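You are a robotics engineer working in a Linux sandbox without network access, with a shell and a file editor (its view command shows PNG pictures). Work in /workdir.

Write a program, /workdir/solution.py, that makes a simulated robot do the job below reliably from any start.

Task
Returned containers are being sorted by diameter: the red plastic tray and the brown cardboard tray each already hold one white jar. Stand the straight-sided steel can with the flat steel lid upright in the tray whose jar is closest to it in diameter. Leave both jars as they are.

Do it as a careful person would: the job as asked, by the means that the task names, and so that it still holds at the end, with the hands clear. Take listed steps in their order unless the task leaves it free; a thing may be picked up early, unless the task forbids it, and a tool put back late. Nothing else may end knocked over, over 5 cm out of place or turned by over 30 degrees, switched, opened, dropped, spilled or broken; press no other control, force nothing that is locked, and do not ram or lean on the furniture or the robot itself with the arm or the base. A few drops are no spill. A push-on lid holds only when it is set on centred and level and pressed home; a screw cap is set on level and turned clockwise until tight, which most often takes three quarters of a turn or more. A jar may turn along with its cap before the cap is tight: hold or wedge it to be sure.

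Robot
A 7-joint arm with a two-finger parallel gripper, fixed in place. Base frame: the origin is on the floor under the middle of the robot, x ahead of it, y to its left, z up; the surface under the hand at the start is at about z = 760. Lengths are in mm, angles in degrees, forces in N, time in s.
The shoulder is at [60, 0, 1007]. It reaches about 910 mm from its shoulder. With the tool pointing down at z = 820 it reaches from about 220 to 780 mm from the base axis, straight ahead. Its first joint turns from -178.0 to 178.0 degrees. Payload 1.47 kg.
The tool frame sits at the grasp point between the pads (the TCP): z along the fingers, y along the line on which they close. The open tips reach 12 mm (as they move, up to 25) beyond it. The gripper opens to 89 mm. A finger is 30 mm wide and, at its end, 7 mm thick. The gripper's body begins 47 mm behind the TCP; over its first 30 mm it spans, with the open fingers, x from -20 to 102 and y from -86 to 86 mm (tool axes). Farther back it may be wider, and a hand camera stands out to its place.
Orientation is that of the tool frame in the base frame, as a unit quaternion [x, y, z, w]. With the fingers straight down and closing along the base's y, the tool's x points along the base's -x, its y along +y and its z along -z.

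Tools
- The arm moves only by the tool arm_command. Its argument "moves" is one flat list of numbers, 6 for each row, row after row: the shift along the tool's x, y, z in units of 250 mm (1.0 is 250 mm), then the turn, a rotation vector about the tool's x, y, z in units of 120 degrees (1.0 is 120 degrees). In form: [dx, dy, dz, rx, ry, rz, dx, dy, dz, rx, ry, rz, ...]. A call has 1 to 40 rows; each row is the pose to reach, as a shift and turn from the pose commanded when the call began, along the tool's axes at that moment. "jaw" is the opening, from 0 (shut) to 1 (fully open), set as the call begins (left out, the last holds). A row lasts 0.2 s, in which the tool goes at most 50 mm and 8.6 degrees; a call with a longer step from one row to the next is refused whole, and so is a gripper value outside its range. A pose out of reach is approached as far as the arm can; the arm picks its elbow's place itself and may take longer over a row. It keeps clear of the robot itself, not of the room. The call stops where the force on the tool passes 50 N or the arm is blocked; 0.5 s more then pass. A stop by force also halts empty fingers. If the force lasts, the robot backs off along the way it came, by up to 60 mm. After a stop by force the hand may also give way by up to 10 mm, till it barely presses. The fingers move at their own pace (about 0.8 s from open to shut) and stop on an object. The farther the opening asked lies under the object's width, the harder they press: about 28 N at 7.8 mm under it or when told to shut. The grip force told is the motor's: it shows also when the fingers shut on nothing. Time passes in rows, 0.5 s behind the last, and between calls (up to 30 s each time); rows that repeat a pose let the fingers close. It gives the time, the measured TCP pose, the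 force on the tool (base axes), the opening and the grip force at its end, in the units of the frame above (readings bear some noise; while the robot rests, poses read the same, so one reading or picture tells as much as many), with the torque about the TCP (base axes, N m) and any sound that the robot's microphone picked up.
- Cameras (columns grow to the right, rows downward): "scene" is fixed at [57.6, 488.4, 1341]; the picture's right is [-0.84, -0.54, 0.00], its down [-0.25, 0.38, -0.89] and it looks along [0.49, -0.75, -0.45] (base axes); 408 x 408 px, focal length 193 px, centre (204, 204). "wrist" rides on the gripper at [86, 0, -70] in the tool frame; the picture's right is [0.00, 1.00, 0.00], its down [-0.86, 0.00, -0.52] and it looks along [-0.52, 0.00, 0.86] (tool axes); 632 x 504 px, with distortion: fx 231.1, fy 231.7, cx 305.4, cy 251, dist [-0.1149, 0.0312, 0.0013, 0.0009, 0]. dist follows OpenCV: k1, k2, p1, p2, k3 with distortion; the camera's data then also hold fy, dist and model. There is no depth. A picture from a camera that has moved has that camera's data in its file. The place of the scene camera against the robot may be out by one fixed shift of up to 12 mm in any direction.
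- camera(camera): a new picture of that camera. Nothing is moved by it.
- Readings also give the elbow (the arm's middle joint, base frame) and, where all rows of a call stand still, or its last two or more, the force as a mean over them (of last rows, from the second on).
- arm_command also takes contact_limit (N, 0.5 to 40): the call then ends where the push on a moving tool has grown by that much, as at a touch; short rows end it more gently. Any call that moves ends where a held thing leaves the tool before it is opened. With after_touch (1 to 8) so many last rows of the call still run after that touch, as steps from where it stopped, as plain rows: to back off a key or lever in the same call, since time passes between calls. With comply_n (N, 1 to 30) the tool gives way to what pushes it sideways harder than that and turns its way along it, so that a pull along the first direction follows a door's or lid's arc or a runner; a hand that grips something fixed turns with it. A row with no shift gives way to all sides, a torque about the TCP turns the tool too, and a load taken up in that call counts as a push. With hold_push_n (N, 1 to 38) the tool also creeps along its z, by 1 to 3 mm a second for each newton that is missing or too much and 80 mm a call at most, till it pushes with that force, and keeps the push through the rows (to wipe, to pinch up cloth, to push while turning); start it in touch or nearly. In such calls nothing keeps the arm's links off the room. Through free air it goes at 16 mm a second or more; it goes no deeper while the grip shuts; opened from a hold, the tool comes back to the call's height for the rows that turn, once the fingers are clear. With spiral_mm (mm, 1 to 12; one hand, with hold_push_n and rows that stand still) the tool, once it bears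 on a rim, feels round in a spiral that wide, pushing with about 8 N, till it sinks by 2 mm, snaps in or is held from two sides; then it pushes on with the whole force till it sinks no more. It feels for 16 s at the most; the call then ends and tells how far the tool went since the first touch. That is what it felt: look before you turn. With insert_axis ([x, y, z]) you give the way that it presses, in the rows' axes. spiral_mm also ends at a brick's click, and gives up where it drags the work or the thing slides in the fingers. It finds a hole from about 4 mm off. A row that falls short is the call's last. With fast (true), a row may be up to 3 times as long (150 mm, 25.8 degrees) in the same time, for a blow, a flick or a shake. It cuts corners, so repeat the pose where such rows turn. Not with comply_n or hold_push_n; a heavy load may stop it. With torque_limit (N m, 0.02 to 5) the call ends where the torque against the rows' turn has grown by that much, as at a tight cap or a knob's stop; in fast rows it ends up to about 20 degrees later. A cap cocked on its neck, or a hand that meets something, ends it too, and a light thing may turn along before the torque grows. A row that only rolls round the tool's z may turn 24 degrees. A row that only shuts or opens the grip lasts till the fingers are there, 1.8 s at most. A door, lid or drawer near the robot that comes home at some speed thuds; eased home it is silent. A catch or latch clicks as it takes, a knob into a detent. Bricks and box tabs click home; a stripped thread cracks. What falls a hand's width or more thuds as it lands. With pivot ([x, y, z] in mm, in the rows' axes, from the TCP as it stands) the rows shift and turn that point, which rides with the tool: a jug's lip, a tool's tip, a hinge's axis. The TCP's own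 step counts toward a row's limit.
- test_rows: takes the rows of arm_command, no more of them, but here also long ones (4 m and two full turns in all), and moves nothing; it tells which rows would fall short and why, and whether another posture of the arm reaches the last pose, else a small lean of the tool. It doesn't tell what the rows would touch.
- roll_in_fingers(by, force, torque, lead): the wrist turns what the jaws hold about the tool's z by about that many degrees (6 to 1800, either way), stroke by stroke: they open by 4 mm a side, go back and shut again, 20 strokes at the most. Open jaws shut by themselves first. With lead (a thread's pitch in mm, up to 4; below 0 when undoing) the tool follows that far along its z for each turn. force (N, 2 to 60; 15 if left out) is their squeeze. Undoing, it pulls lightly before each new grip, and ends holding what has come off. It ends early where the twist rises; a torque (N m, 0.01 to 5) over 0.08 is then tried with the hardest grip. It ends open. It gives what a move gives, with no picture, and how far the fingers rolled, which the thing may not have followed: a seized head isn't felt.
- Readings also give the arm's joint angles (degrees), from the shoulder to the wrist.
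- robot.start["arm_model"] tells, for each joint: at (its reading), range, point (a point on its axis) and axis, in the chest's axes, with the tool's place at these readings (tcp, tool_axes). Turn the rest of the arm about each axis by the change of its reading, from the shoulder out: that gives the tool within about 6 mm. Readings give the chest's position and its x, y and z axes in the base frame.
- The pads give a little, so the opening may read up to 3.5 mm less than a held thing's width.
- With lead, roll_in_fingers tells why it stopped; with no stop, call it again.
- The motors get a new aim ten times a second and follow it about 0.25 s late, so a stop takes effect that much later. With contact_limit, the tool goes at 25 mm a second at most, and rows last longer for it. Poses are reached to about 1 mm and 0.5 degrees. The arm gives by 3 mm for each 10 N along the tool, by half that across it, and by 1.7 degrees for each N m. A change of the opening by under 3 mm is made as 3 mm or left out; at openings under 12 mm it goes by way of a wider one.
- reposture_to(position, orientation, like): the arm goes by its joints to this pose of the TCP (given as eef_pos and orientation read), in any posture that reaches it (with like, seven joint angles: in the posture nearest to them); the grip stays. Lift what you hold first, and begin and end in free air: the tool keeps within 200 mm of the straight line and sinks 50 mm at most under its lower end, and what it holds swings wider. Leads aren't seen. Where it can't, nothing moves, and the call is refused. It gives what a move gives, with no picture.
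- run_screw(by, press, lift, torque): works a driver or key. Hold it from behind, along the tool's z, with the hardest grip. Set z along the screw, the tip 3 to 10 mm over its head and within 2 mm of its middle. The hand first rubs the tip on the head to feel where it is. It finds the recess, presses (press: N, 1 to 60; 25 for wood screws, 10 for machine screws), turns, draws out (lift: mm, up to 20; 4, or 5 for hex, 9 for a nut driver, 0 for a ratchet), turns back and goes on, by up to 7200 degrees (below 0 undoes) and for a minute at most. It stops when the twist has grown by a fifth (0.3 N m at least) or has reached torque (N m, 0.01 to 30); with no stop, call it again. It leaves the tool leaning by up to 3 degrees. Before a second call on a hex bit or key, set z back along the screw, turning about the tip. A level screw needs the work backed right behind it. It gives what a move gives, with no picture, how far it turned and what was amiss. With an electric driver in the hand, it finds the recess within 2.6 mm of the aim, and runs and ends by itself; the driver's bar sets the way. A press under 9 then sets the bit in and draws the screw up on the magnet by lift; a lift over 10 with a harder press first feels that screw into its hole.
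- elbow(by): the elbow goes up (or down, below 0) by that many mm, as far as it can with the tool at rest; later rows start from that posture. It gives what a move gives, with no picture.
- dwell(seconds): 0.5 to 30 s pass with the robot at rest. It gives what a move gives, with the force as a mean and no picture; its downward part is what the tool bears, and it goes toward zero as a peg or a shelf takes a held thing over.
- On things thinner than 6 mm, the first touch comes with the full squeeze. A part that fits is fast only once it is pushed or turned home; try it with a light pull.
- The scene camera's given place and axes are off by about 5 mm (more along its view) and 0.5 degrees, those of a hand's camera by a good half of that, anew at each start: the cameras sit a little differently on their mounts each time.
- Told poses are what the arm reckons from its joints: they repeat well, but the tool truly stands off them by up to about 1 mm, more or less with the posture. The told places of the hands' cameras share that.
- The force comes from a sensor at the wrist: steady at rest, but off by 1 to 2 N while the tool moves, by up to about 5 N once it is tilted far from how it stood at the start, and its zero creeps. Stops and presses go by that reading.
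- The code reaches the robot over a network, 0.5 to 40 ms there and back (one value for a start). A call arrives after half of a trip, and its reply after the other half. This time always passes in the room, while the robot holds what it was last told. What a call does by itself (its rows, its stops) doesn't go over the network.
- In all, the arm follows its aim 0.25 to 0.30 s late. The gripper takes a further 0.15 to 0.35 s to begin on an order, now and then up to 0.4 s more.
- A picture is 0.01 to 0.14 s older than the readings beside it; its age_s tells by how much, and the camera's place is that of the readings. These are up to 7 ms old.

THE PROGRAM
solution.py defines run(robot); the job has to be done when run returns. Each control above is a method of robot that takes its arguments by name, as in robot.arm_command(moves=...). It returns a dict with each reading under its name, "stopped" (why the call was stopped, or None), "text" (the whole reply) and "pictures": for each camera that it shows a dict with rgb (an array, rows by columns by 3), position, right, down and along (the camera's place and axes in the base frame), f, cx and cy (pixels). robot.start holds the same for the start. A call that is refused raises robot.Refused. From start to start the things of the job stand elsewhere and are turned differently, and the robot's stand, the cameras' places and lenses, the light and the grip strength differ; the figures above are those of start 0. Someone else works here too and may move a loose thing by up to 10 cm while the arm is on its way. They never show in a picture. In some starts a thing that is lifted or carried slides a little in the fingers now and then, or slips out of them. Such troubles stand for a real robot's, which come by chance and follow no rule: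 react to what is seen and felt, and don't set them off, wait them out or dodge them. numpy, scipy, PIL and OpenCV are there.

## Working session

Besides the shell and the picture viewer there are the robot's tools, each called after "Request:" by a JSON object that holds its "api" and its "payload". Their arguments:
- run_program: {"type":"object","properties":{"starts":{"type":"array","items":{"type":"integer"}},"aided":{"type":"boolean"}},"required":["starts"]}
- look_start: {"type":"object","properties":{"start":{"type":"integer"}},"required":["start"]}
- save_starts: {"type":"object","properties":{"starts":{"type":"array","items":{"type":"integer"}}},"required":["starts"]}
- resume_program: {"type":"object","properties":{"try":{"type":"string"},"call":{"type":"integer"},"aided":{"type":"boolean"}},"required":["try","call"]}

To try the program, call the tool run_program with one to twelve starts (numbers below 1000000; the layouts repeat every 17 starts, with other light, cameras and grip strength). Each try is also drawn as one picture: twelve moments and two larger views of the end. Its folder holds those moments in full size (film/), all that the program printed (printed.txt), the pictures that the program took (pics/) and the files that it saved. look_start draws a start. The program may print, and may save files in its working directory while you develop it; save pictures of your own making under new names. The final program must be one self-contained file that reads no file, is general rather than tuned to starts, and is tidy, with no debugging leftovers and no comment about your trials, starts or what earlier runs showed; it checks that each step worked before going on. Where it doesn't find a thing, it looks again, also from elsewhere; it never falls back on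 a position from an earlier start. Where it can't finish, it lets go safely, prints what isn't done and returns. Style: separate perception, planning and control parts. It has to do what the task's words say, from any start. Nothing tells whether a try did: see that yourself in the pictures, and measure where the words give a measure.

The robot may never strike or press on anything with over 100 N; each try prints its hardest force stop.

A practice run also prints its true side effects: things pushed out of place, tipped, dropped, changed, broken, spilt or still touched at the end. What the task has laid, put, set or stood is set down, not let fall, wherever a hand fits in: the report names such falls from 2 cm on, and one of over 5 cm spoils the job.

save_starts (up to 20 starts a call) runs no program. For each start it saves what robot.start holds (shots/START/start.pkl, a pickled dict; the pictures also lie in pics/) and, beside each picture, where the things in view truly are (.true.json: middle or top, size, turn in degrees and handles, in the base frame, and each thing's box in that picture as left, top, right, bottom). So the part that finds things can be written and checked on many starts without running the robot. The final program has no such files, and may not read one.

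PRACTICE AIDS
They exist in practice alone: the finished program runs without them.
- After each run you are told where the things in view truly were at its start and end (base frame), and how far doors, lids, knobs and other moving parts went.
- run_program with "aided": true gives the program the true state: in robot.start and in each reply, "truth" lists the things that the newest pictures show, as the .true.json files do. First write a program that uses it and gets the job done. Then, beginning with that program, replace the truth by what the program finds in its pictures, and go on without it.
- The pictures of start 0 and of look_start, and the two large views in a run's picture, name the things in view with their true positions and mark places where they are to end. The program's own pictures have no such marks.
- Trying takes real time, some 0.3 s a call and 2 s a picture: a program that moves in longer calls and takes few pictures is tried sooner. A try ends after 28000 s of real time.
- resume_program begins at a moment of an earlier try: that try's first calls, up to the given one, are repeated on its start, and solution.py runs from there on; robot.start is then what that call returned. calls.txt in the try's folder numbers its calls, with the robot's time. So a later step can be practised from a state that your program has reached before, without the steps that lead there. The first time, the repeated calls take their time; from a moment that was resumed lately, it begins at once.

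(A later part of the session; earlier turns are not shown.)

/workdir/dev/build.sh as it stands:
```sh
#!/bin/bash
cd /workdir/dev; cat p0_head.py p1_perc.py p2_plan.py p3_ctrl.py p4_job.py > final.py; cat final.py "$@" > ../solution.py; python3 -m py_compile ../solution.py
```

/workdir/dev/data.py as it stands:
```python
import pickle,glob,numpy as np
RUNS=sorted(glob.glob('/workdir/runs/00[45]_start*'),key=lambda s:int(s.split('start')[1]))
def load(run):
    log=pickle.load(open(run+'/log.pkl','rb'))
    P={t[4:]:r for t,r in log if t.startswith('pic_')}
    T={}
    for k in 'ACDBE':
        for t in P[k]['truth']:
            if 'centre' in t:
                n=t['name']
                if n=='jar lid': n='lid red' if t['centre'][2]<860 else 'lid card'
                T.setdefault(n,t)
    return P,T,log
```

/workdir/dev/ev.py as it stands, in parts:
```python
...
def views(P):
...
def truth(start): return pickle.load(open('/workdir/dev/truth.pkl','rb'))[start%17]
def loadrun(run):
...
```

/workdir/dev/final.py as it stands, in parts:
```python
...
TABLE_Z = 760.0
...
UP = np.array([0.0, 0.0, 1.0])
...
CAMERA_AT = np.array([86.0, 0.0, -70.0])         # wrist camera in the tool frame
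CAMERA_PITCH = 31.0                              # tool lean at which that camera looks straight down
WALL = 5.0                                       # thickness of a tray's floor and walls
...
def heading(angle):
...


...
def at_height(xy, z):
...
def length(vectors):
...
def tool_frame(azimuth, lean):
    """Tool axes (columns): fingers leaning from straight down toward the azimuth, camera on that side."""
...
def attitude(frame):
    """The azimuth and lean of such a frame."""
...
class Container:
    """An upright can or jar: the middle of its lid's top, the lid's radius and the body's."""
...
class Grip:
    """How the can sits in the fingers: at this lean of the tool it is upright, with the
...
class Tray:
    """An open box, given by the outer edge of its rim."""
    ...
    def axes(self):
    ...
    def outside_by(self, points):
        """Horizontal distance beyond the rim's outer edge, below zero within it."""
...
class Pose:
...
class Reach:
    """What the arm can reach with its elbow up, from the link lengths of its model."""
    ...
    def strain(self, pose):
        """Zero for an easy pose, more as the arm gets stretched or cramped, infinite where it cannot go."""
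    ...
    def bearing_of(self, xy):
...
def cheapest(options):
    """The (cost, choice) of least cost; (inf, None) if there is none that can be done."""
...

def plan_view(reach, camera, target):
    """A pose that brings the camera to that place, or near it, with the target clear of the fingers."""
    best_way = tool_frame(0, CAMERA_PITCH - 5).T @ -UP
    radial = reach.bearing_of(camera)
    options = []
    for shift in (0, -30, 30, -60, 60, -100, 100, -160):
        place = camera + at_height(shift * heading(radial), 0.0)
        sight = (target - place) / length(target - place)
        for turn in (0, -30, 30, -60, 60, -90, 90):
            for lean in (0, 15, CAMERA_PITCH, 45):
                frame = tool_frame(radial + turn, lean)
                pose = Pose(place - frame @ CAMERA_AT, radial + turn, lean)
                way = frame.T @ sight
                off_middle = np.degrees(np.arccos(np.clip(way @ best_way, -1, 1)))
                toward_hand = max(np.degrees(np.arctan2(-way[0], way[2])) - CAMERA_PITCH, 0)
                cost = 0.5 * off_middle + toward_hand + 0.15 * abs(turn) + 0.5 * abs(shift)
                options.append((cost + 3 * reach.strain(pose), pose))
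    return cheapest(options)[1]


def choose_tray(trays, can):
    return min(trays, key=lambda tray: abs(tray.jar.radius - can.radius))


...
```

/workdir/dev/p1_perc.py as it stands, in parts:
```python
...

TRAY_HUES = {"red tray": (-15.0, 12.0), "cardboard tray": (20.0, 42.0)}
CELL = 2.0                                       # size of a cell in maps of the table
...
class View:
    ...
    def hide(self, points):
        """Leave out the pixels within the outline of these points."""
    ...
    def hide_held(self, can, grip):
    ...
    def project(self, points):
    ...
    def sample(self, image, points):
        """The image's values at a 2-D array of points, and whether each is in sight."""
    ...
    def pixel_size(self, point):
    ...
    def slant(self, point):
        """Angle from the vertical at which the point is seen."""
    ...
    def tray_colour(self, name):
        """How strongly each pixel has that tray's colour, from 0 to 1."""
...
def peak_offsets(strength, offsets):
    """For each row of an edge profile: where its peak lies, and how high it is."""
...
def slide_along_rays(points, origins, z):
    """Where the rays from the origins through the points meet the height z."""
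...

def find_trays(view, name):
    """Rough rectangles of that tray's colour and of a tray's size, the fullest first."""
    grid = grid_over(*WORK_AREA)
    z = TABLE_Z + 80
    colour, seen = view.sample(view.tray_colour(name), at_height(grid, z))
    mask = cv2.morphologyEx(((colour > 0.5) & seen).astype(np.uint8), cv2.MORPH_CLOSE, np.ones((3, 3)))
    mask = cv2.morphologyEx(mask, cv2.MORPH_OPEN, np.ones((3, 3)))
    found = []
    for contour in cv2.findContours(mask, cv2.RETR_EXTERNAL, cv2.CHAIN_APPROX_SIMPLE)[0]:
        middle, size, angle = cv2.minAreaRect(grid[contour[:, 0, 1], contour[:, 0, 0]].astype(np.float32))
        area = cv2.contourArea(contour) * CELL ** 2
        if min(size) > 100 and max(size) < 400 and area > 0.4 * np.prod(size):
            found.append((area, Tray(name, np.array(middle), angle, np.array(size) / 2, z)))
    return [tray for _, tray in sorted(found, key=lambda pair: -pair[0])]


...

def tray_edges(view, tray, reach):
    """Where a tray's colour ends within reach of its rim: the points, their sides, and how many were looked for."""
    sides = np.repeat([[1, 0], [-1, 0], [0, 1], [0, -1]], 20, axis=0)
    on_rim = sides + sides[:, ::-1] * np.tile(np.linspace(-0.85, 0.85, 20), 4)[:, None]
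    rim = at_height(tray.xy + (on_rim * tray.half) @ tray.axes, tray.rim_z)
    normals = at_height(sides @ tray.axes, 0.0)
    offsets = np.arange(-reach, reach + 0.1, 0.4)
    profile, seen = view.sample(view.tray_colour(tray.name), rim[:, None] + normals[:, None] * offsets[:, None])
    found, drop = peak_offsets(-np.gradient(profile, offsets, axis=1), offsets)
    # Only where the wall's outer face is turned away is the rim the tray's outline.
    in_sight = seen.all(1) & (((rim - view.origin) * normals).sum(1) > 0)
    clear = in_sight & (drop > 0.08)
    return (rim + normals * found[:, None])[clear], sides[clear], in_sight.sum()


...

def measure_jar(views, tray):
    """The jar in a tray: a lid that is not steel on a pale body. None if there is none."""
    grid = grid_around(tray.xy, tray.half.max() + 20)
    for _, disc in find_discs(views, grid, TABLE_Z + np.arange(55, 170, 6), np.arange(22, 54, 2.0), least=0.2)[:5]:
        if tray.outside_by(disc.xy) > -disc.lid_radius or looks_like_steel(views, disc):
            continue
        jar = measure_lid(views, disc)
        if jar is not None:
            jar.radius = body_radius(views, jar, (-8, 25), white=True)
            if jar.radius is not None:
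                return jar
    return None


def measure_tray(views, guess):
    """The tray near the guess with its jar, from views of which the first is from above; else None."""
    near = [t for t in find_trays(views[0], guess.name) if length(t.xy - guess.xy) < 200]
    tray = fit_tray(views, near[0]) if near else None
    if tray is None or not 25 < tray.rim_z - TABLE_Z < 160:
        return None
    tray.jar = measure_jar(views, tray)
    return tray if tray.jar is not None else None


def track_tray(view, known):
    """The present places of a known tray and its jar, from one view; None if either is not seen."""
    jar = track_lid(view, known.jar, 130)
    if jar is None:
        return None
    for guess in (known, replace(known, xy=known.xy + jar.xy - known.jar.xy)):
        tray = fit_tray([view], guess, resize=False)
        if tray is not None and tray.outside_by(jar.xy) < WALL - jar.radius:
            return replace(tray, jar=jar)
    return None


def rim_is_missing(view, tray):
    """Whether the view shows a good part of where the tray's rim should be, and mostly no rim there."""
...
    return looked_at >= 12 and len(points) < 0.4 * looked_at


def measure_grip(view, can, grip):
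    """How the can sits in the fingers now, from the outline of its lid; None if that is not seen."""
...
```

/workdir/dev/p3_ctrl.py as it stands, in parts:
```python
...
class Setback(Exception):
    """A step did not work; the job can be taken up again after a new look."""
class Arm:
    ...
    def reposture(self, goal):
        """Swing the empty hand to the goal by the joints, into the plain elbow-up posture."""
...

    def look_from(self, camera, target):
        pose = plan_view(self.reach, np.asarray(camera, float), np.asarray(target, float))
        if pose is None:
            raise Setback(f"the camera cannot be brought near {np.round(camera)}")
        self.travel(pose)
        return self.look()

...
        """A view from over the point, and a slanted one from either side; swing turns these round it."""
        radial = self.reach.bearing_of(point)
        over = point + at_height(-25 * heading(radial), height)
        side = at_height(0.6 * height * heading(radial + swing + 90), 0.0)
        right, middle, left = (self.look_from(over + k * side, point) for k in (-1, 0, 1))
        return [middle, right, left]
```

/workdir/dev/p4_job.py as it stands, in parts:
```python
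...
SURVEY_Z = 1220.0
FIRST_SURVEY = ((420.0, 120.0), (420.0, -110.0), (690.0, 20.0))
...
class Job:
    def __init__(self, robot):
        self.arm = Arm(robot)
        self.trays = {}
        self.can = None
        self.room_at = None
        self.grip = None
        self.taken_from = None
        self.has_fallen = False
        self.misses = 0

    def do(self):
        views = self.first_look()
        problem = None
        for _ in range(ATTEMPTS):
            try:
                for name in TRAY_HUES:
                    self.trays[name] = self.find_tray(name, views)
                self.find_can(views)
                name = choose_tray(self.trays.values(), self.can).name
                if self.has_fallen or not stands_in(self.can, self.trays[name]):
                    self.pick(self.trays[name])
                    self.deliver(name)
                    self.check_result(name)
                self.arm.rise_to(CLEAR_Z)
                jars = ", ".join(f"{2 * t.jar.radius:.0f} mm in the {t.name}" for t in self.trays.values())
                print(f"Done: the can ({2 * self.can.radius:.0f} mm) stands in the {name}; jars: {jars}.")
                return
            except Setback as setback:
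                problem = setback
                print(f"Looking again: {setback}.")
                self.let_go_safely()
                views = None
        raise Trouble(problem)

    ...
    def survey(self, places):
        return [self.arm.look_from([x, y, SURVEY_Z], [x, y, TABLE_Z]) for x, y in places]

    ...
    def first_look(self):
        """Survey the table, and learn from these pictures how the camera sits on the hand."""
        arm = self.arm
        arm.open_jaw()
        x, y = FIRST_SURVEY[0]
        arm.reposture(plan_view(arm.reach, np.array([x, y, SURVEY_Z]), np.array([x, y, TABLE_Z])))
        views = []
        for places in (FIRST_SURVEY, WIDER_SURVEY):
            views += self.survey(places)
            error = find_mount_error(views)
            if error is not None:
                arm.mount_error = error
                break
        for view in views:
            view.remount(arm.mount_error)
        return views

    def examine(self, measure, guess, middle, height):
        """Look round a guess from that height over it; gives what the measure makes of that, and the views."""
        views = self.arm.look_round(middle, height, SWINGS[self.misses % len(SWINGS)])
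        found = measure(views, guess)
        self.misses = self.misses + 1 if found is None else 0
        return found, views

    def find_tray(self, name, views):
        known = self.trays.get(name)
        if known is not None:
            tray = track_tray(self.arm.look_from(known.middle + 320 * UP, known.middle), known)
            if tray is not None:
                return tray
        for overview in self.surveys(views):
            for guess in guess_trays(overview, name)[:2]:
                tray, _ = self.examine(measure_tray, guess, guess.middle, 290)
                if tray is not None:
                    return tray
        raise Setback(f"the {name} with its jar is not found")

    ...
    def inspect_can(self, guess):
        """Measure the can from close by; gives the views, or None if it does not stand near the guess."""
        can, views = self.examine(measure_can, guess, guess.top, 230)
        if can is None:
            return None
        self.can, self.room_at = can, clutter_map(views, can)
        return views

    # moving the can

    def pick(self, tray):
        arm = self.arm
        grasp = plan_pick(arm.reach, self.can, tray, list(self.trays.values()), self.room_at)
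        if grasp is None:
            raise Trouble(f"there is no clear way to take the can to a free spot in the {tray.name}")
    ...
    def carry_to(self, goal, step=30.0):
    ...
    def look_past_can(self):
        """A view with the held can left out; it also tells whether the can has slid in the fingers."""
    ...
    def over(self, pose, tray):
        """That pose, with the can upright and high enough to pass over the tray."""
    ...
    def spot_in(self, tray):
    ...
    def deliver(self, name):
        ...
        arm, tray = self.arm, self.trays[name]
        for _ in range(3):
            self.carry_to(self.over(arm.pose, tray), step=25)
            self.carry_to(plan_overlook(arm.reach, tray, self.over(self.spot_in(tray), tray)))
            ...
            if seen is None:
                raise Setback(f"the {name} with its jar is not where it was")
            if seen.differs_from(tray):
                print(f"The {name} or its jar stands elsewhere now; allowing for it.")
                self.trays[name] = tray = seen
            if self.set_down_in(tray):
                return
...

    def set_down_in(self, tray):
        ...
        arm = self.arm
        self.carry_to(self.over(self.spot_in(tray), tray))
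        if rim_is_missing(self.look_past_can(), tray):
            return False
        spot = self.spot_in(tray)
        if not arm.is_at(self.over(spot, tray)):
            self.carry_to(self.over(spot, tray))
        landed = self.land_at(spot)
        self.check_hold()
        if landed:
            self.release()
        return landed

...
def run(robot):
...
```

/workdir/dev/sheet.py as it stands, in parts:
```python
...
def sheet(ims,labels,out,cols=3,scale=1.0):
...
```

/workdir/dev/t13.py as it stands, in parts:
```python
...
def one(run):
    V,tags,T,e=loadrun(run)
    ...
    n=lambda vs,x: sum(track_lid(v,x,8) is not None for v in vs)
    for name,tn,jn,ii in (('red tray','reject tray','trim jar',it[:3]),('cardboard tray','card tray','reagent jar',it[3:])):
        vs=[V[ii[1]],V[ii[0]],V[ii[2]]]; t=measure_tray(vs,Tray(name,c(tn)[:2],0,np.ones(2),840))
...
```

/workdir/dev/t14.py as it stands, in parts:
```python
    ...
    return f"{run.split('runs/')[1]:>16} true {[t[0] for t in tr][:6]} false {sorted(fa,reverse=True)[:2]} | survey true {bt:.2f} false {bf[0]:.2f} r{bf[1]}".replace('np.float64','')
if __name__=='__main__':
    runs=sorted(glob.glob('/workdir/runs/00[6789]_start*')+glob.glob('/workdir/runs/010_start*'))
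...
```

View /workdir/tmp/sheet.png

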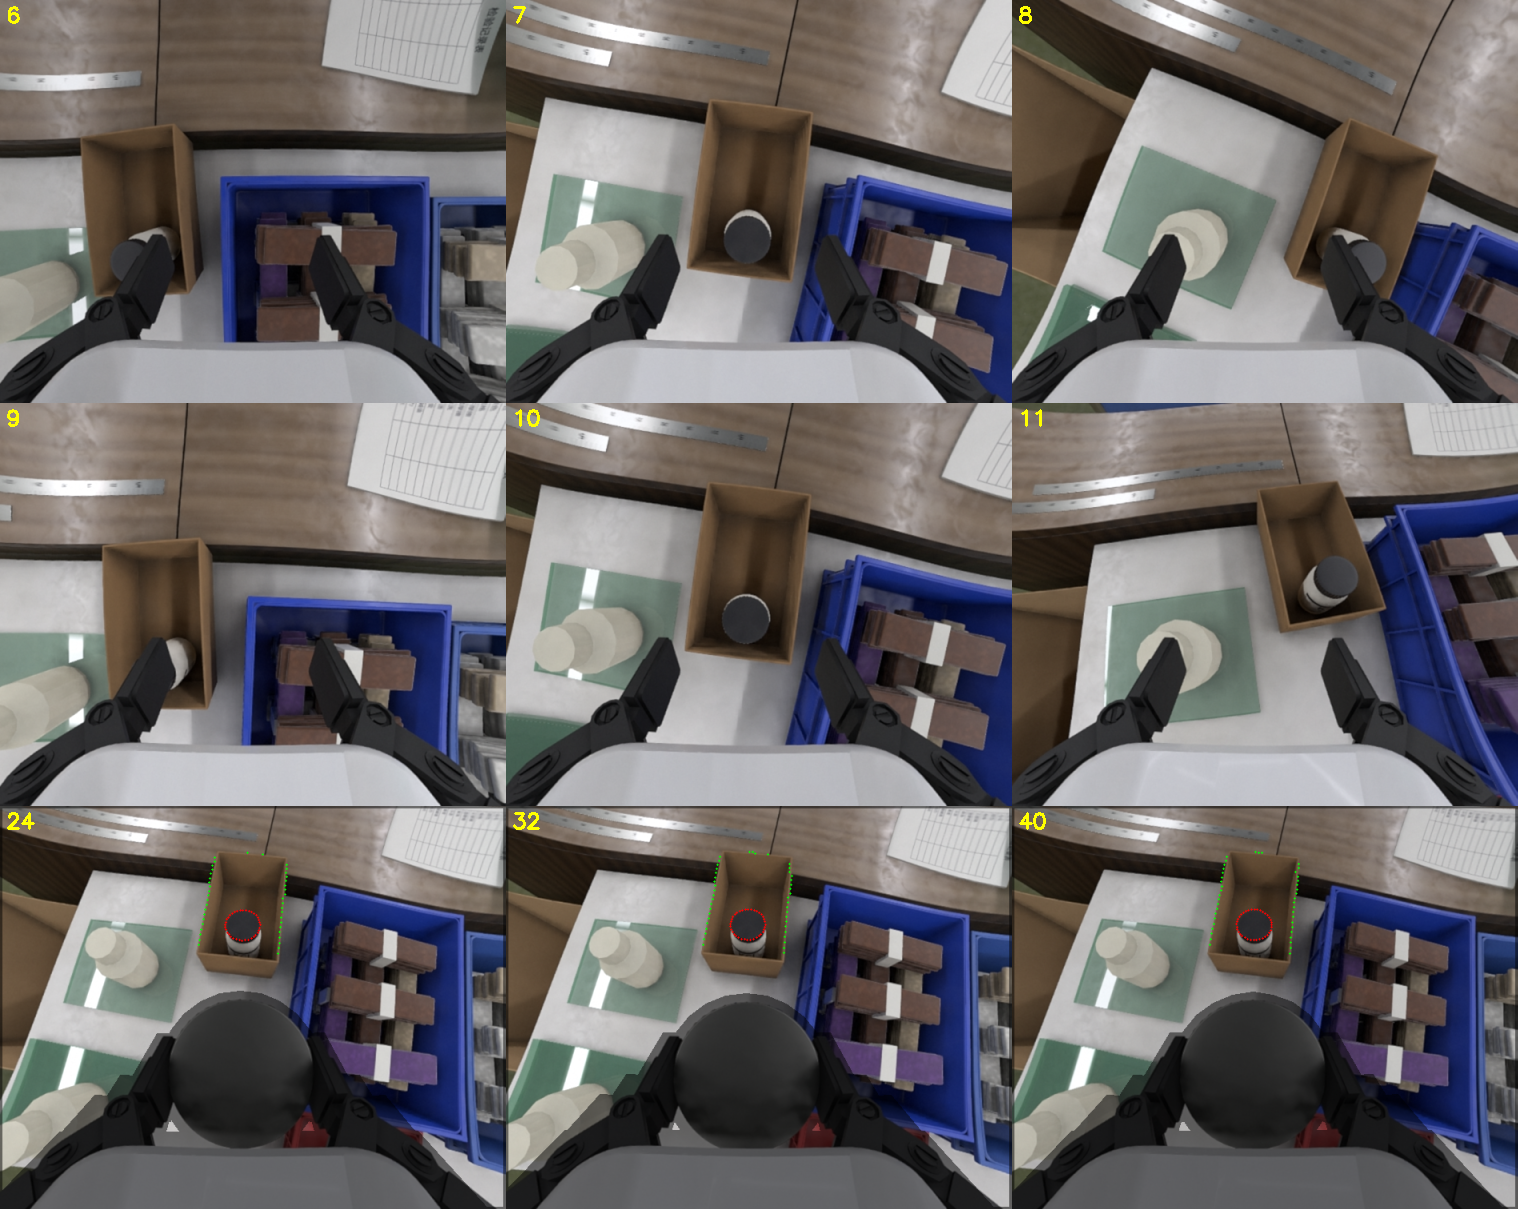

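```bash
cd /workdir/dev; python3 - <<'EOF'
def sub(fn,a,b):
    s=open(fn).read(); assert s.count(a)==1,(fn,a,s.count(a)); open(fn,'w').write(s.replace(a,b))
def between(fn,a,b,new):
    s=open(fn).read(); i=s.index(a); j=s.index(b,i); open(fn,'w').write(s[:i]+new+s[j:])

between('p1_perc.py','def tray_edges','def measure_jar','''def tray_edges(view, tray, reach, with_foot):
    """Where a tray's colour ends within reach of its outline: the points, their sides, and how many were sought.

    The outline is the rim where a wall's outer face is turned away, and the wall's foot where that face shows.
    """
    sides = np.repeat([[1, 0], [-1, 0], [0, 1], [0, -1]], 20, axis=0)
    on_rim = sides + sides[:, ::-1] * np.tile(np.linspace(-0.85, 0.85, 20), 4)[:, None]
    outline = at_height(tray.xy + (on_rim * tray.half) @ tray.axes, tray.rim_z)
    normals = at_height(sides @ tray.axes, 0.0)
    face_shows = ((view.origin - outline) * normals).sum(1) > 0
    outline[face_shows, 2] = TABLE_Z
    offsets = np.arange(-reach, reach + 0.1, 0.4)
    profile, seen = view.sample(view.tray_colour(tray.name), outline[:, None] + normals[:, None] * offsets[:, None])
    found, drop = peak_offsets(-np.gradient(profile, offsets, axis=1), offsets)
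    sought = seen.all(1) & (with_foot | ~face_shows)
    clear = sought & (drop > 0.06)
    return (outline + normals * found[:, None])[clear], sides[clear], sought.sum()


def fit_tray(views, guess, resize):
    """Fit a tray to where its colour ends, as (share of its outline that agrees, Tray); (0, None) if unseen."""
    def tray_from(values):
        tray = replace(guess, xy=values[:2], yaw=values[2])
        return replace(tray, half=values[3:5], rim_z=values[5]) if resize else tray

    values = np.array([*guess.xy, guess.yaw, *guess.half, guess.rim_z])[:6 if resize else 3]
    for reach in (30, 15, 6, 4):
        points, which, sought = zip(*(tray_edges(view, tray_from(values), reach, not resize) for view in views))
        origins = np.vstack([np.tile(view.origin, (len(part), 1)) for view, part in zip(views, points)])
        points, which = np.vstack(points), np.vstack(which)
        if len(points) < 15 or len(np.unique(which, axis=0)) < (4 if resize else 2):
            return 0.0, None
        start = values

        def misfit(trial):
            t = tray_from(trial)
            z = np.where(points[:, 2] > TABLE_Z, t.rim_z, TABLE_Z)
            local = (slide_along_rays(points, origins, z) - t.xy) @ t.axes.T
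            return np.append((local * which).sum(1) - np.abs(which) @ t.half, 0.02 * (trial - start))

        fit = least_squares(misfit, values, loss="cauchy", f_scale=reach / 4)
        values = fit.x
    return np.sum(np.abs(fit.fun[:len(points)]) < 2.5) / sum(sought), tray_from(values)


''')
sub('p1_perc.py','''    tray = fit_tray(views, near[0]) if near else None
    if tray is None or not 25''','''    agreement, tray = fit_tray(views, near[0], resize=True) if near else (0.0, None)
    if agreement < 0.6 or not 25''')
between('p1_perc.py','    for guess in (known, replace(known','def rim_is_missing','''    guesses = (known, replace(known, xy=known.xy + jar.xy - known.jar.xy))
    agreement, tray = max((fit_tray([view], guess, resize=False) for guess in guesses), key=lambda fit: fit[0])
    if agreement < 0.55 or tray.outside_by(jar.xy) > WALL - jar.radius:
        return None
    return replace(tray, jar=jar)


''')
sub('p1_perc.py','''    points, _, looked_at = tray_edges(view, tray, 13)
    return looked_at >= 12 and len(points) < 0.4 * looked_at''','''    points, _, sought = tray_edges(view, tray, 13, with_foot=False)
    return sought >= 12 and len(points) < 0.4 * sought''')

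between('p2_plan.py','def plan_view','def choose_tray','''def plan_view(reach, camera, target, spread):
    """A pose that brings the camera to that place, or near it, with the fingers clear of that far round the target."""
    ring = at_height(heading(np.arange(0, 360, 20)).T, 0.0)
    area = target + spread * np.vstack([ring, ring / 2])
    best_way = tool_frame(0, CAMERA_PITCH - 5).T @ -UP
    radial = reach.bearing_of(camera)
    options = []
    for shift in (0, -30, 30, -60, 60, -100, 100, -160):
        place = camera + at_height(shift * heading(radial), 0.0)
        for turn in (0, -30, 30, -60, 60, -90, 90):
            for lean in (0, 15, CAMERA_PITCH, 45):
                frame = tool_frame(radial + turn, lean)
                pose = Pose(place - frame @ CAMERA_AT, radial + turn, lean)
                way = (target - place) @ frame / length(target - place)
                off_middle = np.degrees(np.arccos(np.clip(way @ best_way, -1, 1)))
                hidden = behind_hand((area - place) @ frame).mean()
                cost = 0.5 * off_middle + 150 * hidden + 0.15 * abs(turn) + 0.5 * abs(shift)
                options.append((cost + 3 * reach.strain(pose), pose))
    return cheapest(options)[1]


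''')
sub('p2_plan.py','def plan_view','''def behind_hand(ways):
    """Which of these directions from the camera (tool axes) the open fingers or the hand's body hide."""
    toward_hand = np.degrees(np.arctan2(-ways[:, 0], ways[:, 2])) - CAMERA_PITCH
    sideways = np.degrees(np.arcsin(np.abs(ways[:, 1]) / length(ways)))
    return (toward_hand > 33) | ((toward_hand > 7) & (sideways > 16))


def plan_view''')
sub('p3_ctrl.py','''    def look_from(self, camera, target):
        pose = plan_view(self.reach, np.asarray(camera, float), np.asarray(target, float))''','''    def look_from(self, camera, target, spread):
        pose = plan_view(self.reach, camera, target, spread)''')
sub('p3_ctrl.py','def look_round(self, point, height, swing):','def look_round(self, point, spread, height, swing):')
sub('p3_ctrl.py','self.look_from(over + k * side, point)','self.look_from(over + k * side, point, spread)')
sub('p3_ctrl.py','np.round(camera)','camera.round()')
sub('p4_job.py','''        return [self.arm.look_from([x, y, SURVEY_Z], [x, y, TABLE_Z]) for x, y in places]''','''        return [self.arm.look_from(at_height(xy, SURVEY_Z), at_height(xy, TABLE_Z), 50) for xy in places]''')
sub('p4_job.py','''        x, y = FIRST_SURVEY[0]
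        arm.reposture(plan_view(arm.reach, np.array([x, y, SURVEY_Z]), np.array([x, y, TABLE_Z])))''','''        xy = FIRST_SURVEY[0]
        arm.reposture(plan_view(arm.reach, at_height(xy, SURVEY_Z), at_height(xy, TABLE_Z), 50))''')
sub('p4_job.py','''    def examine(self, measure, guess, middle, height):''','''    def examine(self, measure, guess, middle, spread, height):''')
sub('p4_job.py','look_round(middle, height,','look_round(middle, spread, height,')
sub('p4_job.py','guess, guess.middle, 290)','guess, guess.middle, spread=130, height=290)')
sub('p4_job.py','guess, guess.top, 230)','guess, guess.top, spread=60, height=230)')
sub('p4_job.py','known.middle + 320 * UP, known.middle)','known.middle + 320 * UP, known.middle, 130)')

sub('p4_job.py','''        self.misses = 0

    def do''','''        self.misses = 0
        self.missed_at = {}

    def do''')
sub('p4_job.py','''    # moving the can
''','''    def miss(self, thing, xy):
        """A view from the way does not show the thing: give up the step and look for it afresh.

        If that has been done and the thing was found unmoved, the view is at fault, and the step goes on by touch.
        """
        before, self.missed_at[thing] = self.missed_at.get(thing), xy
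        if before is None or length(before - xy) > 8:
            raise Setback(f"the {thing} is not seen where it was")

    # moving the can
''')
sub('p4_job.py','''        if can is None:
            raise Setback("the can is no longer under the hand")
        self.can = can
        return can.xy
''','''        if can is None:
            self.miss("can", self.can.xy)
        else:
            self.can = can
        return self.can.xy
''')
sub('p4_job.py','''                raise Setback(f"the {name} with its jar is not where it was")
            if seen''','''                self.miss(name, tray.xy)
            elif seen''')
sub('p4_job.py','''        for _ in range(3):
            self.carry_to(self.over(arm.pose''','''        for approach in range(3):
            self.carry_to(self.over(arm.pose''')
between('p4_job.py','            if self.set_down_in(tray):','        spot = self.spot_in(tray)\n        if not arm.is_at','''            self.carry_to(self.over(self.spot_in(tray), tray))
            if rim_is_missing(self.look_past_can(), tray) and approach == 0:
                continue
            if self.set_down_in(tray):
                return
        raise Setback(f"the can did not come down on the floor of the {name}")

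    def set_down_in(self, tray):
        """Tells whether the can was stood in the tray; if not, it is still held."""
        arm = self.arm
''')
EOF
./build.sh devlog.py; awk 'length>120' final.py
cat > t15.py <<'EOF'
from ev import *
import final,glob,sys
from multiprocessing import Pool
def one(run):
    V,tags,T,e=loadrun(run)
    c=lambda n:np.array(T[n]['centre'])
    it=[i for i,t in enumerate(tags) if 'find_tray' in t and 'look_round' in t][-3:]
    vs=[V[it[1]],V[it[0]],V[it[2]]]; G=Tray('cardboard tray',c('card tray')[:2],0,np.ones(2),840)
    ag=fit_tray(vs,find_trays(vs[0],G.name)[0],True)[0]
    t=measure_tray(vs,G)
    s=f"{run.split('runs/')[1]:>16} L{int(run.split('start')[1])%17:<2} ag {ag:.2f}"
    if t is None: return s+' None'
    can=Container(np.array([0,0,873.]),39,36,113)
    rng=np.random.default_rng(1)
    i=[i for i,x in enumerate(tags) if x.startswith('look<look_past_can<deliver')][:1]
    j=[i for i,x in enumerate(tags) if 'check_result' in x][1:2]
    for k in i+j:
        v=V[k]
        if k in i:
            lean=attitude(v.frame)[1]; v.hide_held(can,measure_grip(v,can,Grip(lean,0,15)) or Grip(lean,0,15))
        s+=f' | {fit_tray([v],t,False)[0]:.2f}'
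        for n in range(4 if k in i else 1):
            d=(0 if n==0 else rng.uniform(20,100))*heading(rng.uniform(0,360))
            kn=replace(t,xy=t.xy+d,yaw=t.yaw+(n>0)*rng.uniform(-8,8),jar=replace(t.jar,top=t.jar.top+np.r_[d,0]))
            r=track_tray(v,kn)
            s+=' None' if r is None else f' {length(r.xy-c("card tray")[:2]):.0f}/{length(r.jar.xy-c("reagent jar")[:2]):.0f}'
    k=[i for i,x in enumerate(tags) if x.startswith('look<look_past_can<set_down')][:1]
    if k:
        v=V[k[0]]; lean=attitude(v.frame)[1]; v.hide_held(can,Grip(lean,0,15)); p,_,n=tray_edges(v,t,13,False); s+=f' | rim {len(p)}/{n}'
    return s
if __name__=='__main__':
    runs=sorted(sum((glob.glob(f'/workdir/runs/{a}') for a in sys.argv[1:]),[]))
    for o in Pool(2).imap(one,runs): print(o,flush=True)
EOF
time OMP_NUM_THREADS=1 python3 t15.py '00[89]_start*' '011_start1[23]' 011_start3
```

```text
    008_start201 L14 ag 1.00 | 1.00 2/1 2/1 2/1 2/1 | 1.00 1/2 | rim 52/52
    008_start202 L15 ag 0.99 | 1.00 3/3 3/3 3/3 3/3 | 1.00 3/5 | rim 33/33
    008_start203 L16 ag 1.00 | 1.00 1/2 31/2 2/2 2/2 | 1.00 1/5 | rim 34/34
    008_start204 L0  ag 0.89 | 1.00 3/2 3/2 3/2 3/2 | 1.00 1/1 | rim 32/32
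    008_start205 L1  ag 1.00 | 1.00 2/1 2/1 2/1 2/1 | 1.00 2/6 | rim 52/52
    008_start206 L2  ag 1.00 | 1.00 2/2 2/2 2/2 2/2 | 1.00 1/1 | rim 33/33
    008_start207 L3  ag 0.90 | 0.60 7/7 7/7 7/0 7/1 | 0.93 1/1 | rim 5/5
    008_start208 L4  ag 1.00 | 1.00 1/1 1/1 1/1 1/1 | 1.00 0/6 | rim 33/33
    008_start209 L5  ag 1.00 | 1.00 1/0 28/0 1/0 1/0 | 1.00 1/0 | rim 34/34
    008_start210 L6  ag 0.99 | 1.00 1/0 1/0 1/0 1/0 | 1.00 1/6 | rim 45/45
    008_start211 L7  ag 1.00 | 1.00 1/2 2/2 2/2 2/2 | 1.00 0/5 | rim 32/32
    008_start212 L8  ag 1.00 | 1.00 2/1 2/1 2/1 2/1 | 1.00 1/1 | rim 32/32
   009_start1013 L10 ag 0.89 | 1.00 1/1 1/1 1/1 1/1 | 0.74 1/6 | rim 36/36
 009_start130555 L12 ag 0.80 | 0.59 3/3 3/3 4/3 3/3 | 0.86 2/2 | rim 0/0
  009_start20777 L3  ag 0.91 | 0.80 3/7 3/7 3/1 3/1 | 0.92 0/1 | rim 25/25
 009_start271828 L15 ag 1.00 | 1.00 2/3 3/3 3/3 3/3 | 1.00 3/3 | rim 33/33
 009_start314159 L16 ag 1.00 | 1.00 1/2 31/2 2/2 2/2 | 1.00 1/6 | rim 33/33
  009_start48123 L13 ag 1.00 | 0.98 2/1 2/1 2/1 2/1 | 1.00 1/0 | rim 33/33
 009_start500013 L9  ag 1.00 | 1.00 4/3 4/3 4/3 4/3 | 1.00 3/2 | rim 41/41
   009_start5234 L15 ag 1.00 | 1.00 2/2 2/2 2/2 2/2 | 1.00 2/2 | rim 33/33
 009_start654321 L8  ag 0.99 | 1.00 2/1 2/1 2/1 2/1 | 1.00 1/5 | rim 32/32
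  009_start77001 L8  ag 1.00 | 1.00 3/3 3/3 3/3 3/3 | 1.00 2/2 | rim 33/33
 009_start808080 L2  ag 1.00 | 1.00 1/1 1/1 1/1 1/1 | 1.00 1/0 | rim 31/31
 009_start999331 L3  ag 0.86 | 0.40 None None None None | 0.92 2/1 | rim 27/27
     011_start12 L12 ag 0.92 | 0.71 6/5 6/5 6/5 6/2
     011_start13 L13 ag 0.96 | 1.00 2/0 2/0 2/0 2/0 | 1.00 1/1 | rim 33/33
      011_start3 L3  ag 0.88 | 0.54 None None None 3/6 | 0.93 1/1 | rim 4/4
real	1m9.091s
user	2m6.104s
sys	0m5.259s
```

```bash
cd /workdir/dev; python3 - <<'EOF'
from ev import *
from sheet import sheet
ims=[]
for run in ('009_start999331','011_start3','008_start203'):
    V,tags,T,e=loadrun(run)
    c=lambda n:np.array(T[n]['centre'])
    it=[i for i,t in enumerate(tags) if 'find_tray' in t and 'look_round' in t][-3:]
    t=measure_tray([V[it[1]],V[it[0]],V[it[2]]],Tray('cardboard tray',c('card tray')[:2],0,np.ones(2),840))
    v=V[[i for i,x in enumerate(tags) if x.startswith('look<look_past_can<deliver')][0]]
    can=Container(np.array([0,0,873.]),39,36,113); lean=attitude(v.frame)[1]; v.hide_held(can,Grip(lean,0,15))
    p,w,n=tray_edges(v,t,15,True)
    off=(((p[:,:2]-t.xy)@t.axes.T)*w).sum(1)-np.abs(w)@t.half
    print(run,t.half,t.rim_z,t.yaw,n,[(tuple(s),off[(w==s).all(1)].round().astype(int).tolist()) for s in np.unique(w,axis=0)])
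    im=v.picture['rgb'][:,:,::-1].copy(); im[v.open_view==0]//=2
    cpx=v.project(t.middle).astype(int); x0,y0=cpx[0]-120,max(cpx[1]-100,0)
    cr=lambda a:cv2.resize(a[y0:y0+220,x0:x0+240],None,fx=2,fy=2,interpolation=cv2.INTER_CUBIC)
    im=cr(im)
    for q in v.project(p): cv2.circle(im,tuple(((q-[x0,y0])*2+.5).astype(int)),1,(0,255,0),-1)
    g=lambda a:cv2.cvtColor(np.clip(a*255,0,255).astype(np.uint8),cv2.COLOR_GRAY2BGR)
    ims+=[im,cr(g(v.tray_colour(t.name))),cr(g(v.hsv[...,1]))]
sheet(ims,list(range(9)),'/workdir/tmp/sheet.png',3,0.85)
EOF
```

```text
009_start999331 [ 79.1 128.8] 859.780087083546 76.11710949476951 79 [((np.int64(-1), np.int64(0)), [-9, -9, -6, -8, -9, -7, -11, -13, -11, -11, -11, -14, -15, -15, -13, -15, -15]), ((np.int64(0), np.int64(-1)), [7, 7, 7, 7, 8, 9, 8, 7, 9, 8, 9, 9, 8, 8, 7, 7, 6, 7, 7, 7]), ((np.int64(0), np.int64(1)), [-3, -3, -3, -3, -3, -3, -3, -3, -3, -3, -3, -3, -3, -3, -3, -3, -3, -3, -3]), ((np.int64(1), np.int64(0)), [6, 8, 8, 7, 1, 1, 0, 0, 0, 0, 0, 0, 0, -1, -1, 0, 0, 0, 0, 0])]
011_start3 [ 78.5 128.1] 860.6514530345469 76.40494118740344 80 [((np.int64(-1), np.int64(0)), [-7, -4, -4, -7, -8, -11, -9, -7, -14, -11, -14, -10, -15]), ((np.int64(0), np.int64(-1)), [7, 7, 8, 9, 11, 13, 8, 8, 7, 8, 8, 8, 8, 9, 8, 8, 9, 8, 8, 9]), ((np.int64(0), np.int64(1)), [-3, -3, -3, -2, -2, -2, -2, -2, -2, -2, -2, -2, -2, -2, -2, -2, -2, -2, -2, -2]), ((np.int64(1), np.int64(0)), [8, 9, 8, 7, 3, 2, 1, 1, 1, 1, 1, 1, 1, 1, 0, 1, 1, 0, 0, 1])]
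008_start203 [ 78.8 128.6] 860.5361063250514 90.00004519413925 34 [((np.int64(-1), np.int64(0)), [-1, -1, 0, 0, 0, 0, 0, 0, 0, 0, 0, 0, -1, 0, -1, 0, -1]), ((np.int64(1), np.int64(0)), [1, 1, 1, 1, 1, 1, 1, 1, 1, 1, 1, 1, 1, 1, 1, 0, 0])]
```

View /workdir/tmp/sheet.png

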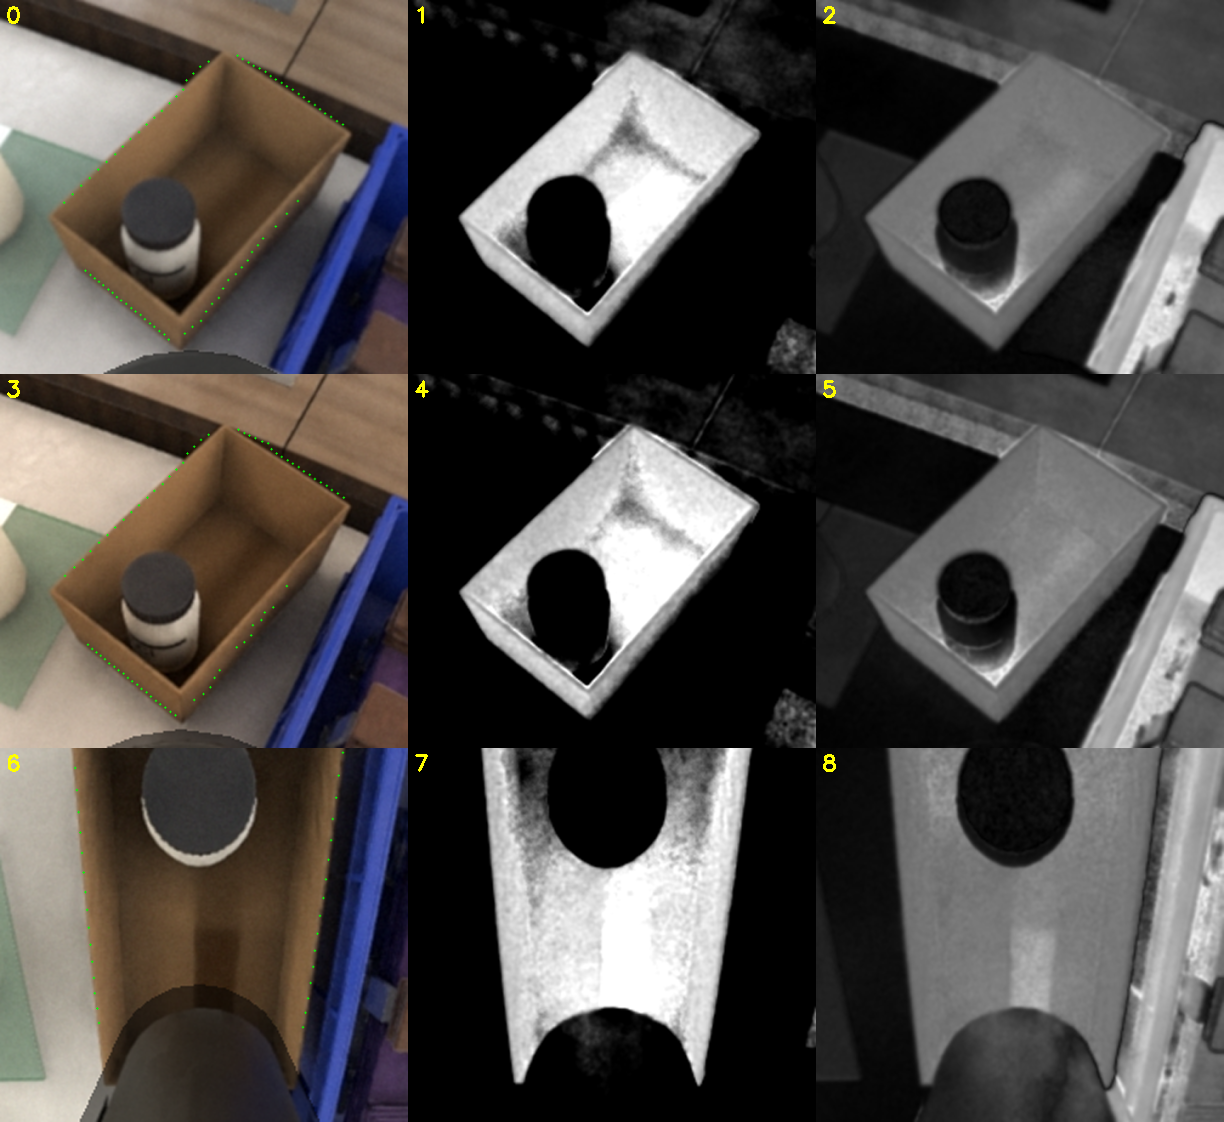

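```bash
cd /workdir/dev; python3 - <<'EOF'
def sub(fn,a,b):
    s=open(fn).read(); assert s.count(a)==1,(fn,a,s.count(a)); open(fn,'w').write(s.replace(a,b))
sub('p1_perc.py','''    for reach in (30, 15, 6, 4):
''','''    pixel = views[0].pixel_size(guess.middle) / np.cos(np.radians(views[0].slant(guess.middle)))
    for reach in (30, 15, 5 * pixel, 3 * pixel):
''')
sub('p1_perc.py','[:len(points)]) < 2.5) / sum','[:len(points)]) < 2 * pixel) / sum')
sub('p1_perc.py','''    guesses = (known, replace(known, xy=known.xy + jar.xy - known.jar.xy))
    agreement, tray = max((fit_tray([view], guess, resize=False) for guess in guesses), key=lambda fit: fit[0])
    if agreement < 0.55''','''    with_jar = fit_tray([view], replace(known, xy=known.xy + jar.xy - known.jar.xy), resize=False)
    in_place = fit_tray([view], known, resize=False)
    agreement, tray = in_place if in_place[0] > with_jar[0] + 0.1 else with_jar
    if agreement < 0.55''')
EOF
./build.sh devlog.py; time OMP_NUM_THREADS=1 python3 t15.py '00[89]_start*' '011_start1[23]' 011_start3 | cut -c5- | grep -E 'L(3|12|13|16|5|9) '
python3 - <<'EOF'
from ev import *
R=Reach(pickle.load(open('../shots/0/start.pkl','rb')))
for i in range(17):
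    T=truth(i); s=f'{i:2}'
    for tn,jn,z,sp,h in (('reject tray','lid red',840,130,290),('card tray','lid card',840,130,290),('pot lid','pot lid',870,60,230)):
        p=at_height(T[tn]['centre'][:2],float(z)); radial=R.bearing_of(p); over=p+at_height(-25*heading(radial),h); side=at_height(.6*h*heading(radial+90),0.)
        lid=np.array(T[jn]['centre'])+[0,0,8]; ring=lid+at_height(38*heading(np.arange(0,360,20)).T,0.); ring=np.vstack([ring,ring-[0,0,80]])
        s+=' |'
        for k in (-1,0,1):
            P=plan_view(R,over+k*side,p,sp); cam=P.tcp+P.frame@CAMERA_AT
            s+=f' {P.lean:2.0f}/{P.azimuth-R.bearing_of(over+k*side):3.0f}/{length(cam-over-k*side):3.0f} h{behind_hand((ring-cam)@P.frame).mean():.1f}'
    print(s)
EOF
```

```text
008_start203 L16 ag 1.00 | 1.00 2/2 2/2 2/2 2/2 | 1.00 1/5 | rim 34/34
008_start207 L3  ag 0.90 | 1.00 7/7 7/7 7/1 7/1 | 0.93 1/1 | rim 5/5
008_start209 L5  ag 1.00 | 1.00 1/0 1/0 1/0 1/0 | 1.00 1/0 | rim 34/34
_start130555 L12 ag 0.80 | 0.86 3/3 3/3 3/3 3/3 | 0.93 2/2 | rim 0/0
9_start20777 L3  ag 0.90 | 0.99 3/7 3/7 3/1 3/1 | 0.90 0/1 | rim 26/26
_start314159 L16 ag 1.00 | 1.00 2/2 2/2 2/2 2/2 | 1.00 1/6 | rim 33/33
9_start48123 L13 ag 1.00 | 1.00 2/1 2/1 2/1 2/1 | 1.00 0/0 | rim 33/33
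_start500013 L9  ag 1.00 | 1.00 4/3 4/3 4/3 4/3 | 0.99 3/2 | rim 41/41
_start999331 L3  ag 0.86 | 0.61 5/6 6/6 None 5/6 | 0.92 2/1 | rim 27/27
 011_start12 L12 ag 0.93 | 0.95 6/5 6/5 6/2 6/2
 011_start13 L13 ag 0.96 | 1.00 2/0 2/0 2/0 2/0 | 1.00 1/1 | rim 33/33
  011_start3 L3  ag 0.89 | 0.76 6/6 7/6 6/6 6/6 | 0.94 1/1 | rim 4/4
 0 | 45/ 90/  0 h0.0 15/-60/  0 h0.0  0/  0/  0 h0.0 |  0/  0/  0 h0.0 15/  0/  0 h0.0  0/  0/  0 h0.0 |  0/-60/  0 h0.0 31/  0/  0 h0.0  0/ 60/  0 h0.0
 1 |  0/  0/  0 h0.0 15/-60/  0 h0.0  0/  0/  0 h0.0 | 31/ 60/  0 h0.0 15/  0/  0 h0.0 31/-60/  0 h0.0 |  0/-60/  0 h0.0 31/-30/  0 h0.0  0/ 60/  0 h0.0
 2 | 45/ 90/  0 h0.0 15/-60/  0 h0.0  0/  0/  0 h0.0 |  0/  0/  0 h0.0 15/  0/  0 h0.0  0/  0/  0 h0.0 |  0/-60/  0 h0.0 31/-60/  0 h0.0  0/ 60/  0 h0.0
 3 | 45/ 90/  0 h0.0 31/-60/  0 h0.0  0/  0/  0 h0.0 | 15/  0/  0 h0.2 15/  0/  0 h0.0 15/  0/  0 h0.1 |  0/-60/  0 h0.0 31/-60/  0 h0.0  0/ 60/  0 h0.0
 4 | 45/ 90/  0 h0.0 15/-60/  0 h0.0  0/  0/  0 h0.0 |  0/  0/  0 h0.0 15/  0/  0 h0.0  0/  0/  0 h0.0 |  0/-60/  0 h0.0 31/  0/  0 h0.0  0/ 60/  0 h0.0
 5 | 45/ 90/  0 h0.0 15/-60/  0 h0.0  0/  0/  0 h0.0 |  0/  0/  0 h0.0 15/  0/  0 h0.0  0/  0/  0 h0.0 |  0/-60/  0 h0.0 31/-60/  0 h0.0  0/ 60/  0 h0.0
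 6 | 45/ 90/  0 h0.0 31/-60/  0 h0.0  0/  0/  0 h0.0 | 31/ 60/  0 h0.0 15/  0/  0 h0.0 31/-60/  0 h0.0 |  0/-60/  0 h0.0 31/  0/  0 h0.0  0/ 60/  0 h0.0
 7 | 45/ 90/  0 h0.0 15/-60/  0 h0.0  0/  0/  0 h0.0 |  0/  0/  0 h0.0 15/  0/  0 h0.0  0/  0/  0 h0.0 |  0/-60/  0 h0.0 31/  0/  0 h0.0  0/ 60/  0 h0.0
 8 | 31/ 60/  0 h0.0 15/-60/  0 h0.0  0/  0/  0 h0.0 |  0/  0/  0 h0.0 15/  0/  0 h0.0  0/  0/  0 h0.0 |  0/-60/  0 h0.0 31/-60/  0 h0.0  0/ 60/  0 h0.0
 9 | 45/ 90/  0 h0.0 31/-60/  0 h0.0  0/  0/  0 h0.0 |  0/  0/  0 h0.0 15/  0/  0 h0.0  0/  0/  0 h0.0 |  0/-60/  0 h0.0 31/-60/  0 h0.0  0/ 60/  0 h0.0
10 |  0/-60/  0 h0.0 15/-60/  0 h0.0  0/ 60/  0 h0.0 |  0/  0/  0 h0.0 15/  0/  0 h0.0  0/  0/  0 h0.0 | 45/ 90/  0 h0.0 31/-60/  0 h0.0  0/ 60/  0 h0.0
11 | 45/ 90/  0 h0.0 15/-60/  0 h0.0  0/  0/  0 h0.0 |  0/  0/  0 h0.0 15/  0/  0 h0.0  0/  0/  0 h0.0 |  0/-60/  0 h0.0 31/-60/  0 h0.0  0/ 60/  0 h0.0
12 | 31/ 60/  0 h0.0 15/-60/  0 h0.0  0/  0/  0 h0.0 | 31/ 30/  0 h0.0 15/  0/  0 h0.0 31/-30/  0 h0.0 |  0/-60/  0 h0.0 31/-60/  0 h0.0  0/ 60/  0 h0.0
13 |  0/-60/  0 h0.0 15/-60/  0 h0.0  0/ 60/  0 h0.0 |  0/  0/  0 h0.0 15/  0/  0 h0.0  0/  0/  0 h0.0 |  0/-60/  0 h0.0 31/-60/  0 h0.0  0/ 60/  0 h0.0
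14 |  0/-60/  0 h0.0 15/-60/  0 h0.0  0/ 60/  0 h0.0 |  0/  0/  0 h0.0 15/  0/  0 h0.0  0/  0/  0 h0.0 | 45/ 90/  0 h0.0 15/-90/  0 h0.0  0/ 90/  0 h0.0
15 |  0/-60/  0 h0.0 15/-60/  0 h0.0  0/ 60/  0 h0.0 |  0/  0/  0 h0.0 15/  0/  0 h0.0  0/  0/  0 h0.0 |  0/-60/  0 h0.0 31/-60/  0 h0.0  0/ 60/  0 h0.0
16 |  0/-60/  0 h0.0 15/-60/  0 h0.0  0/ 60/  0 h0.0 |  0/  0/  0 h0.0 15/  0/  0 h0.0  0/  0/  0 h0.0 |  0/-60/  0 h0.0 31/  0/  0 h0.0  0/ 60/  0 h0.0
real	1m16.270s
user	2m19.001s
sys	0m6.554s
```

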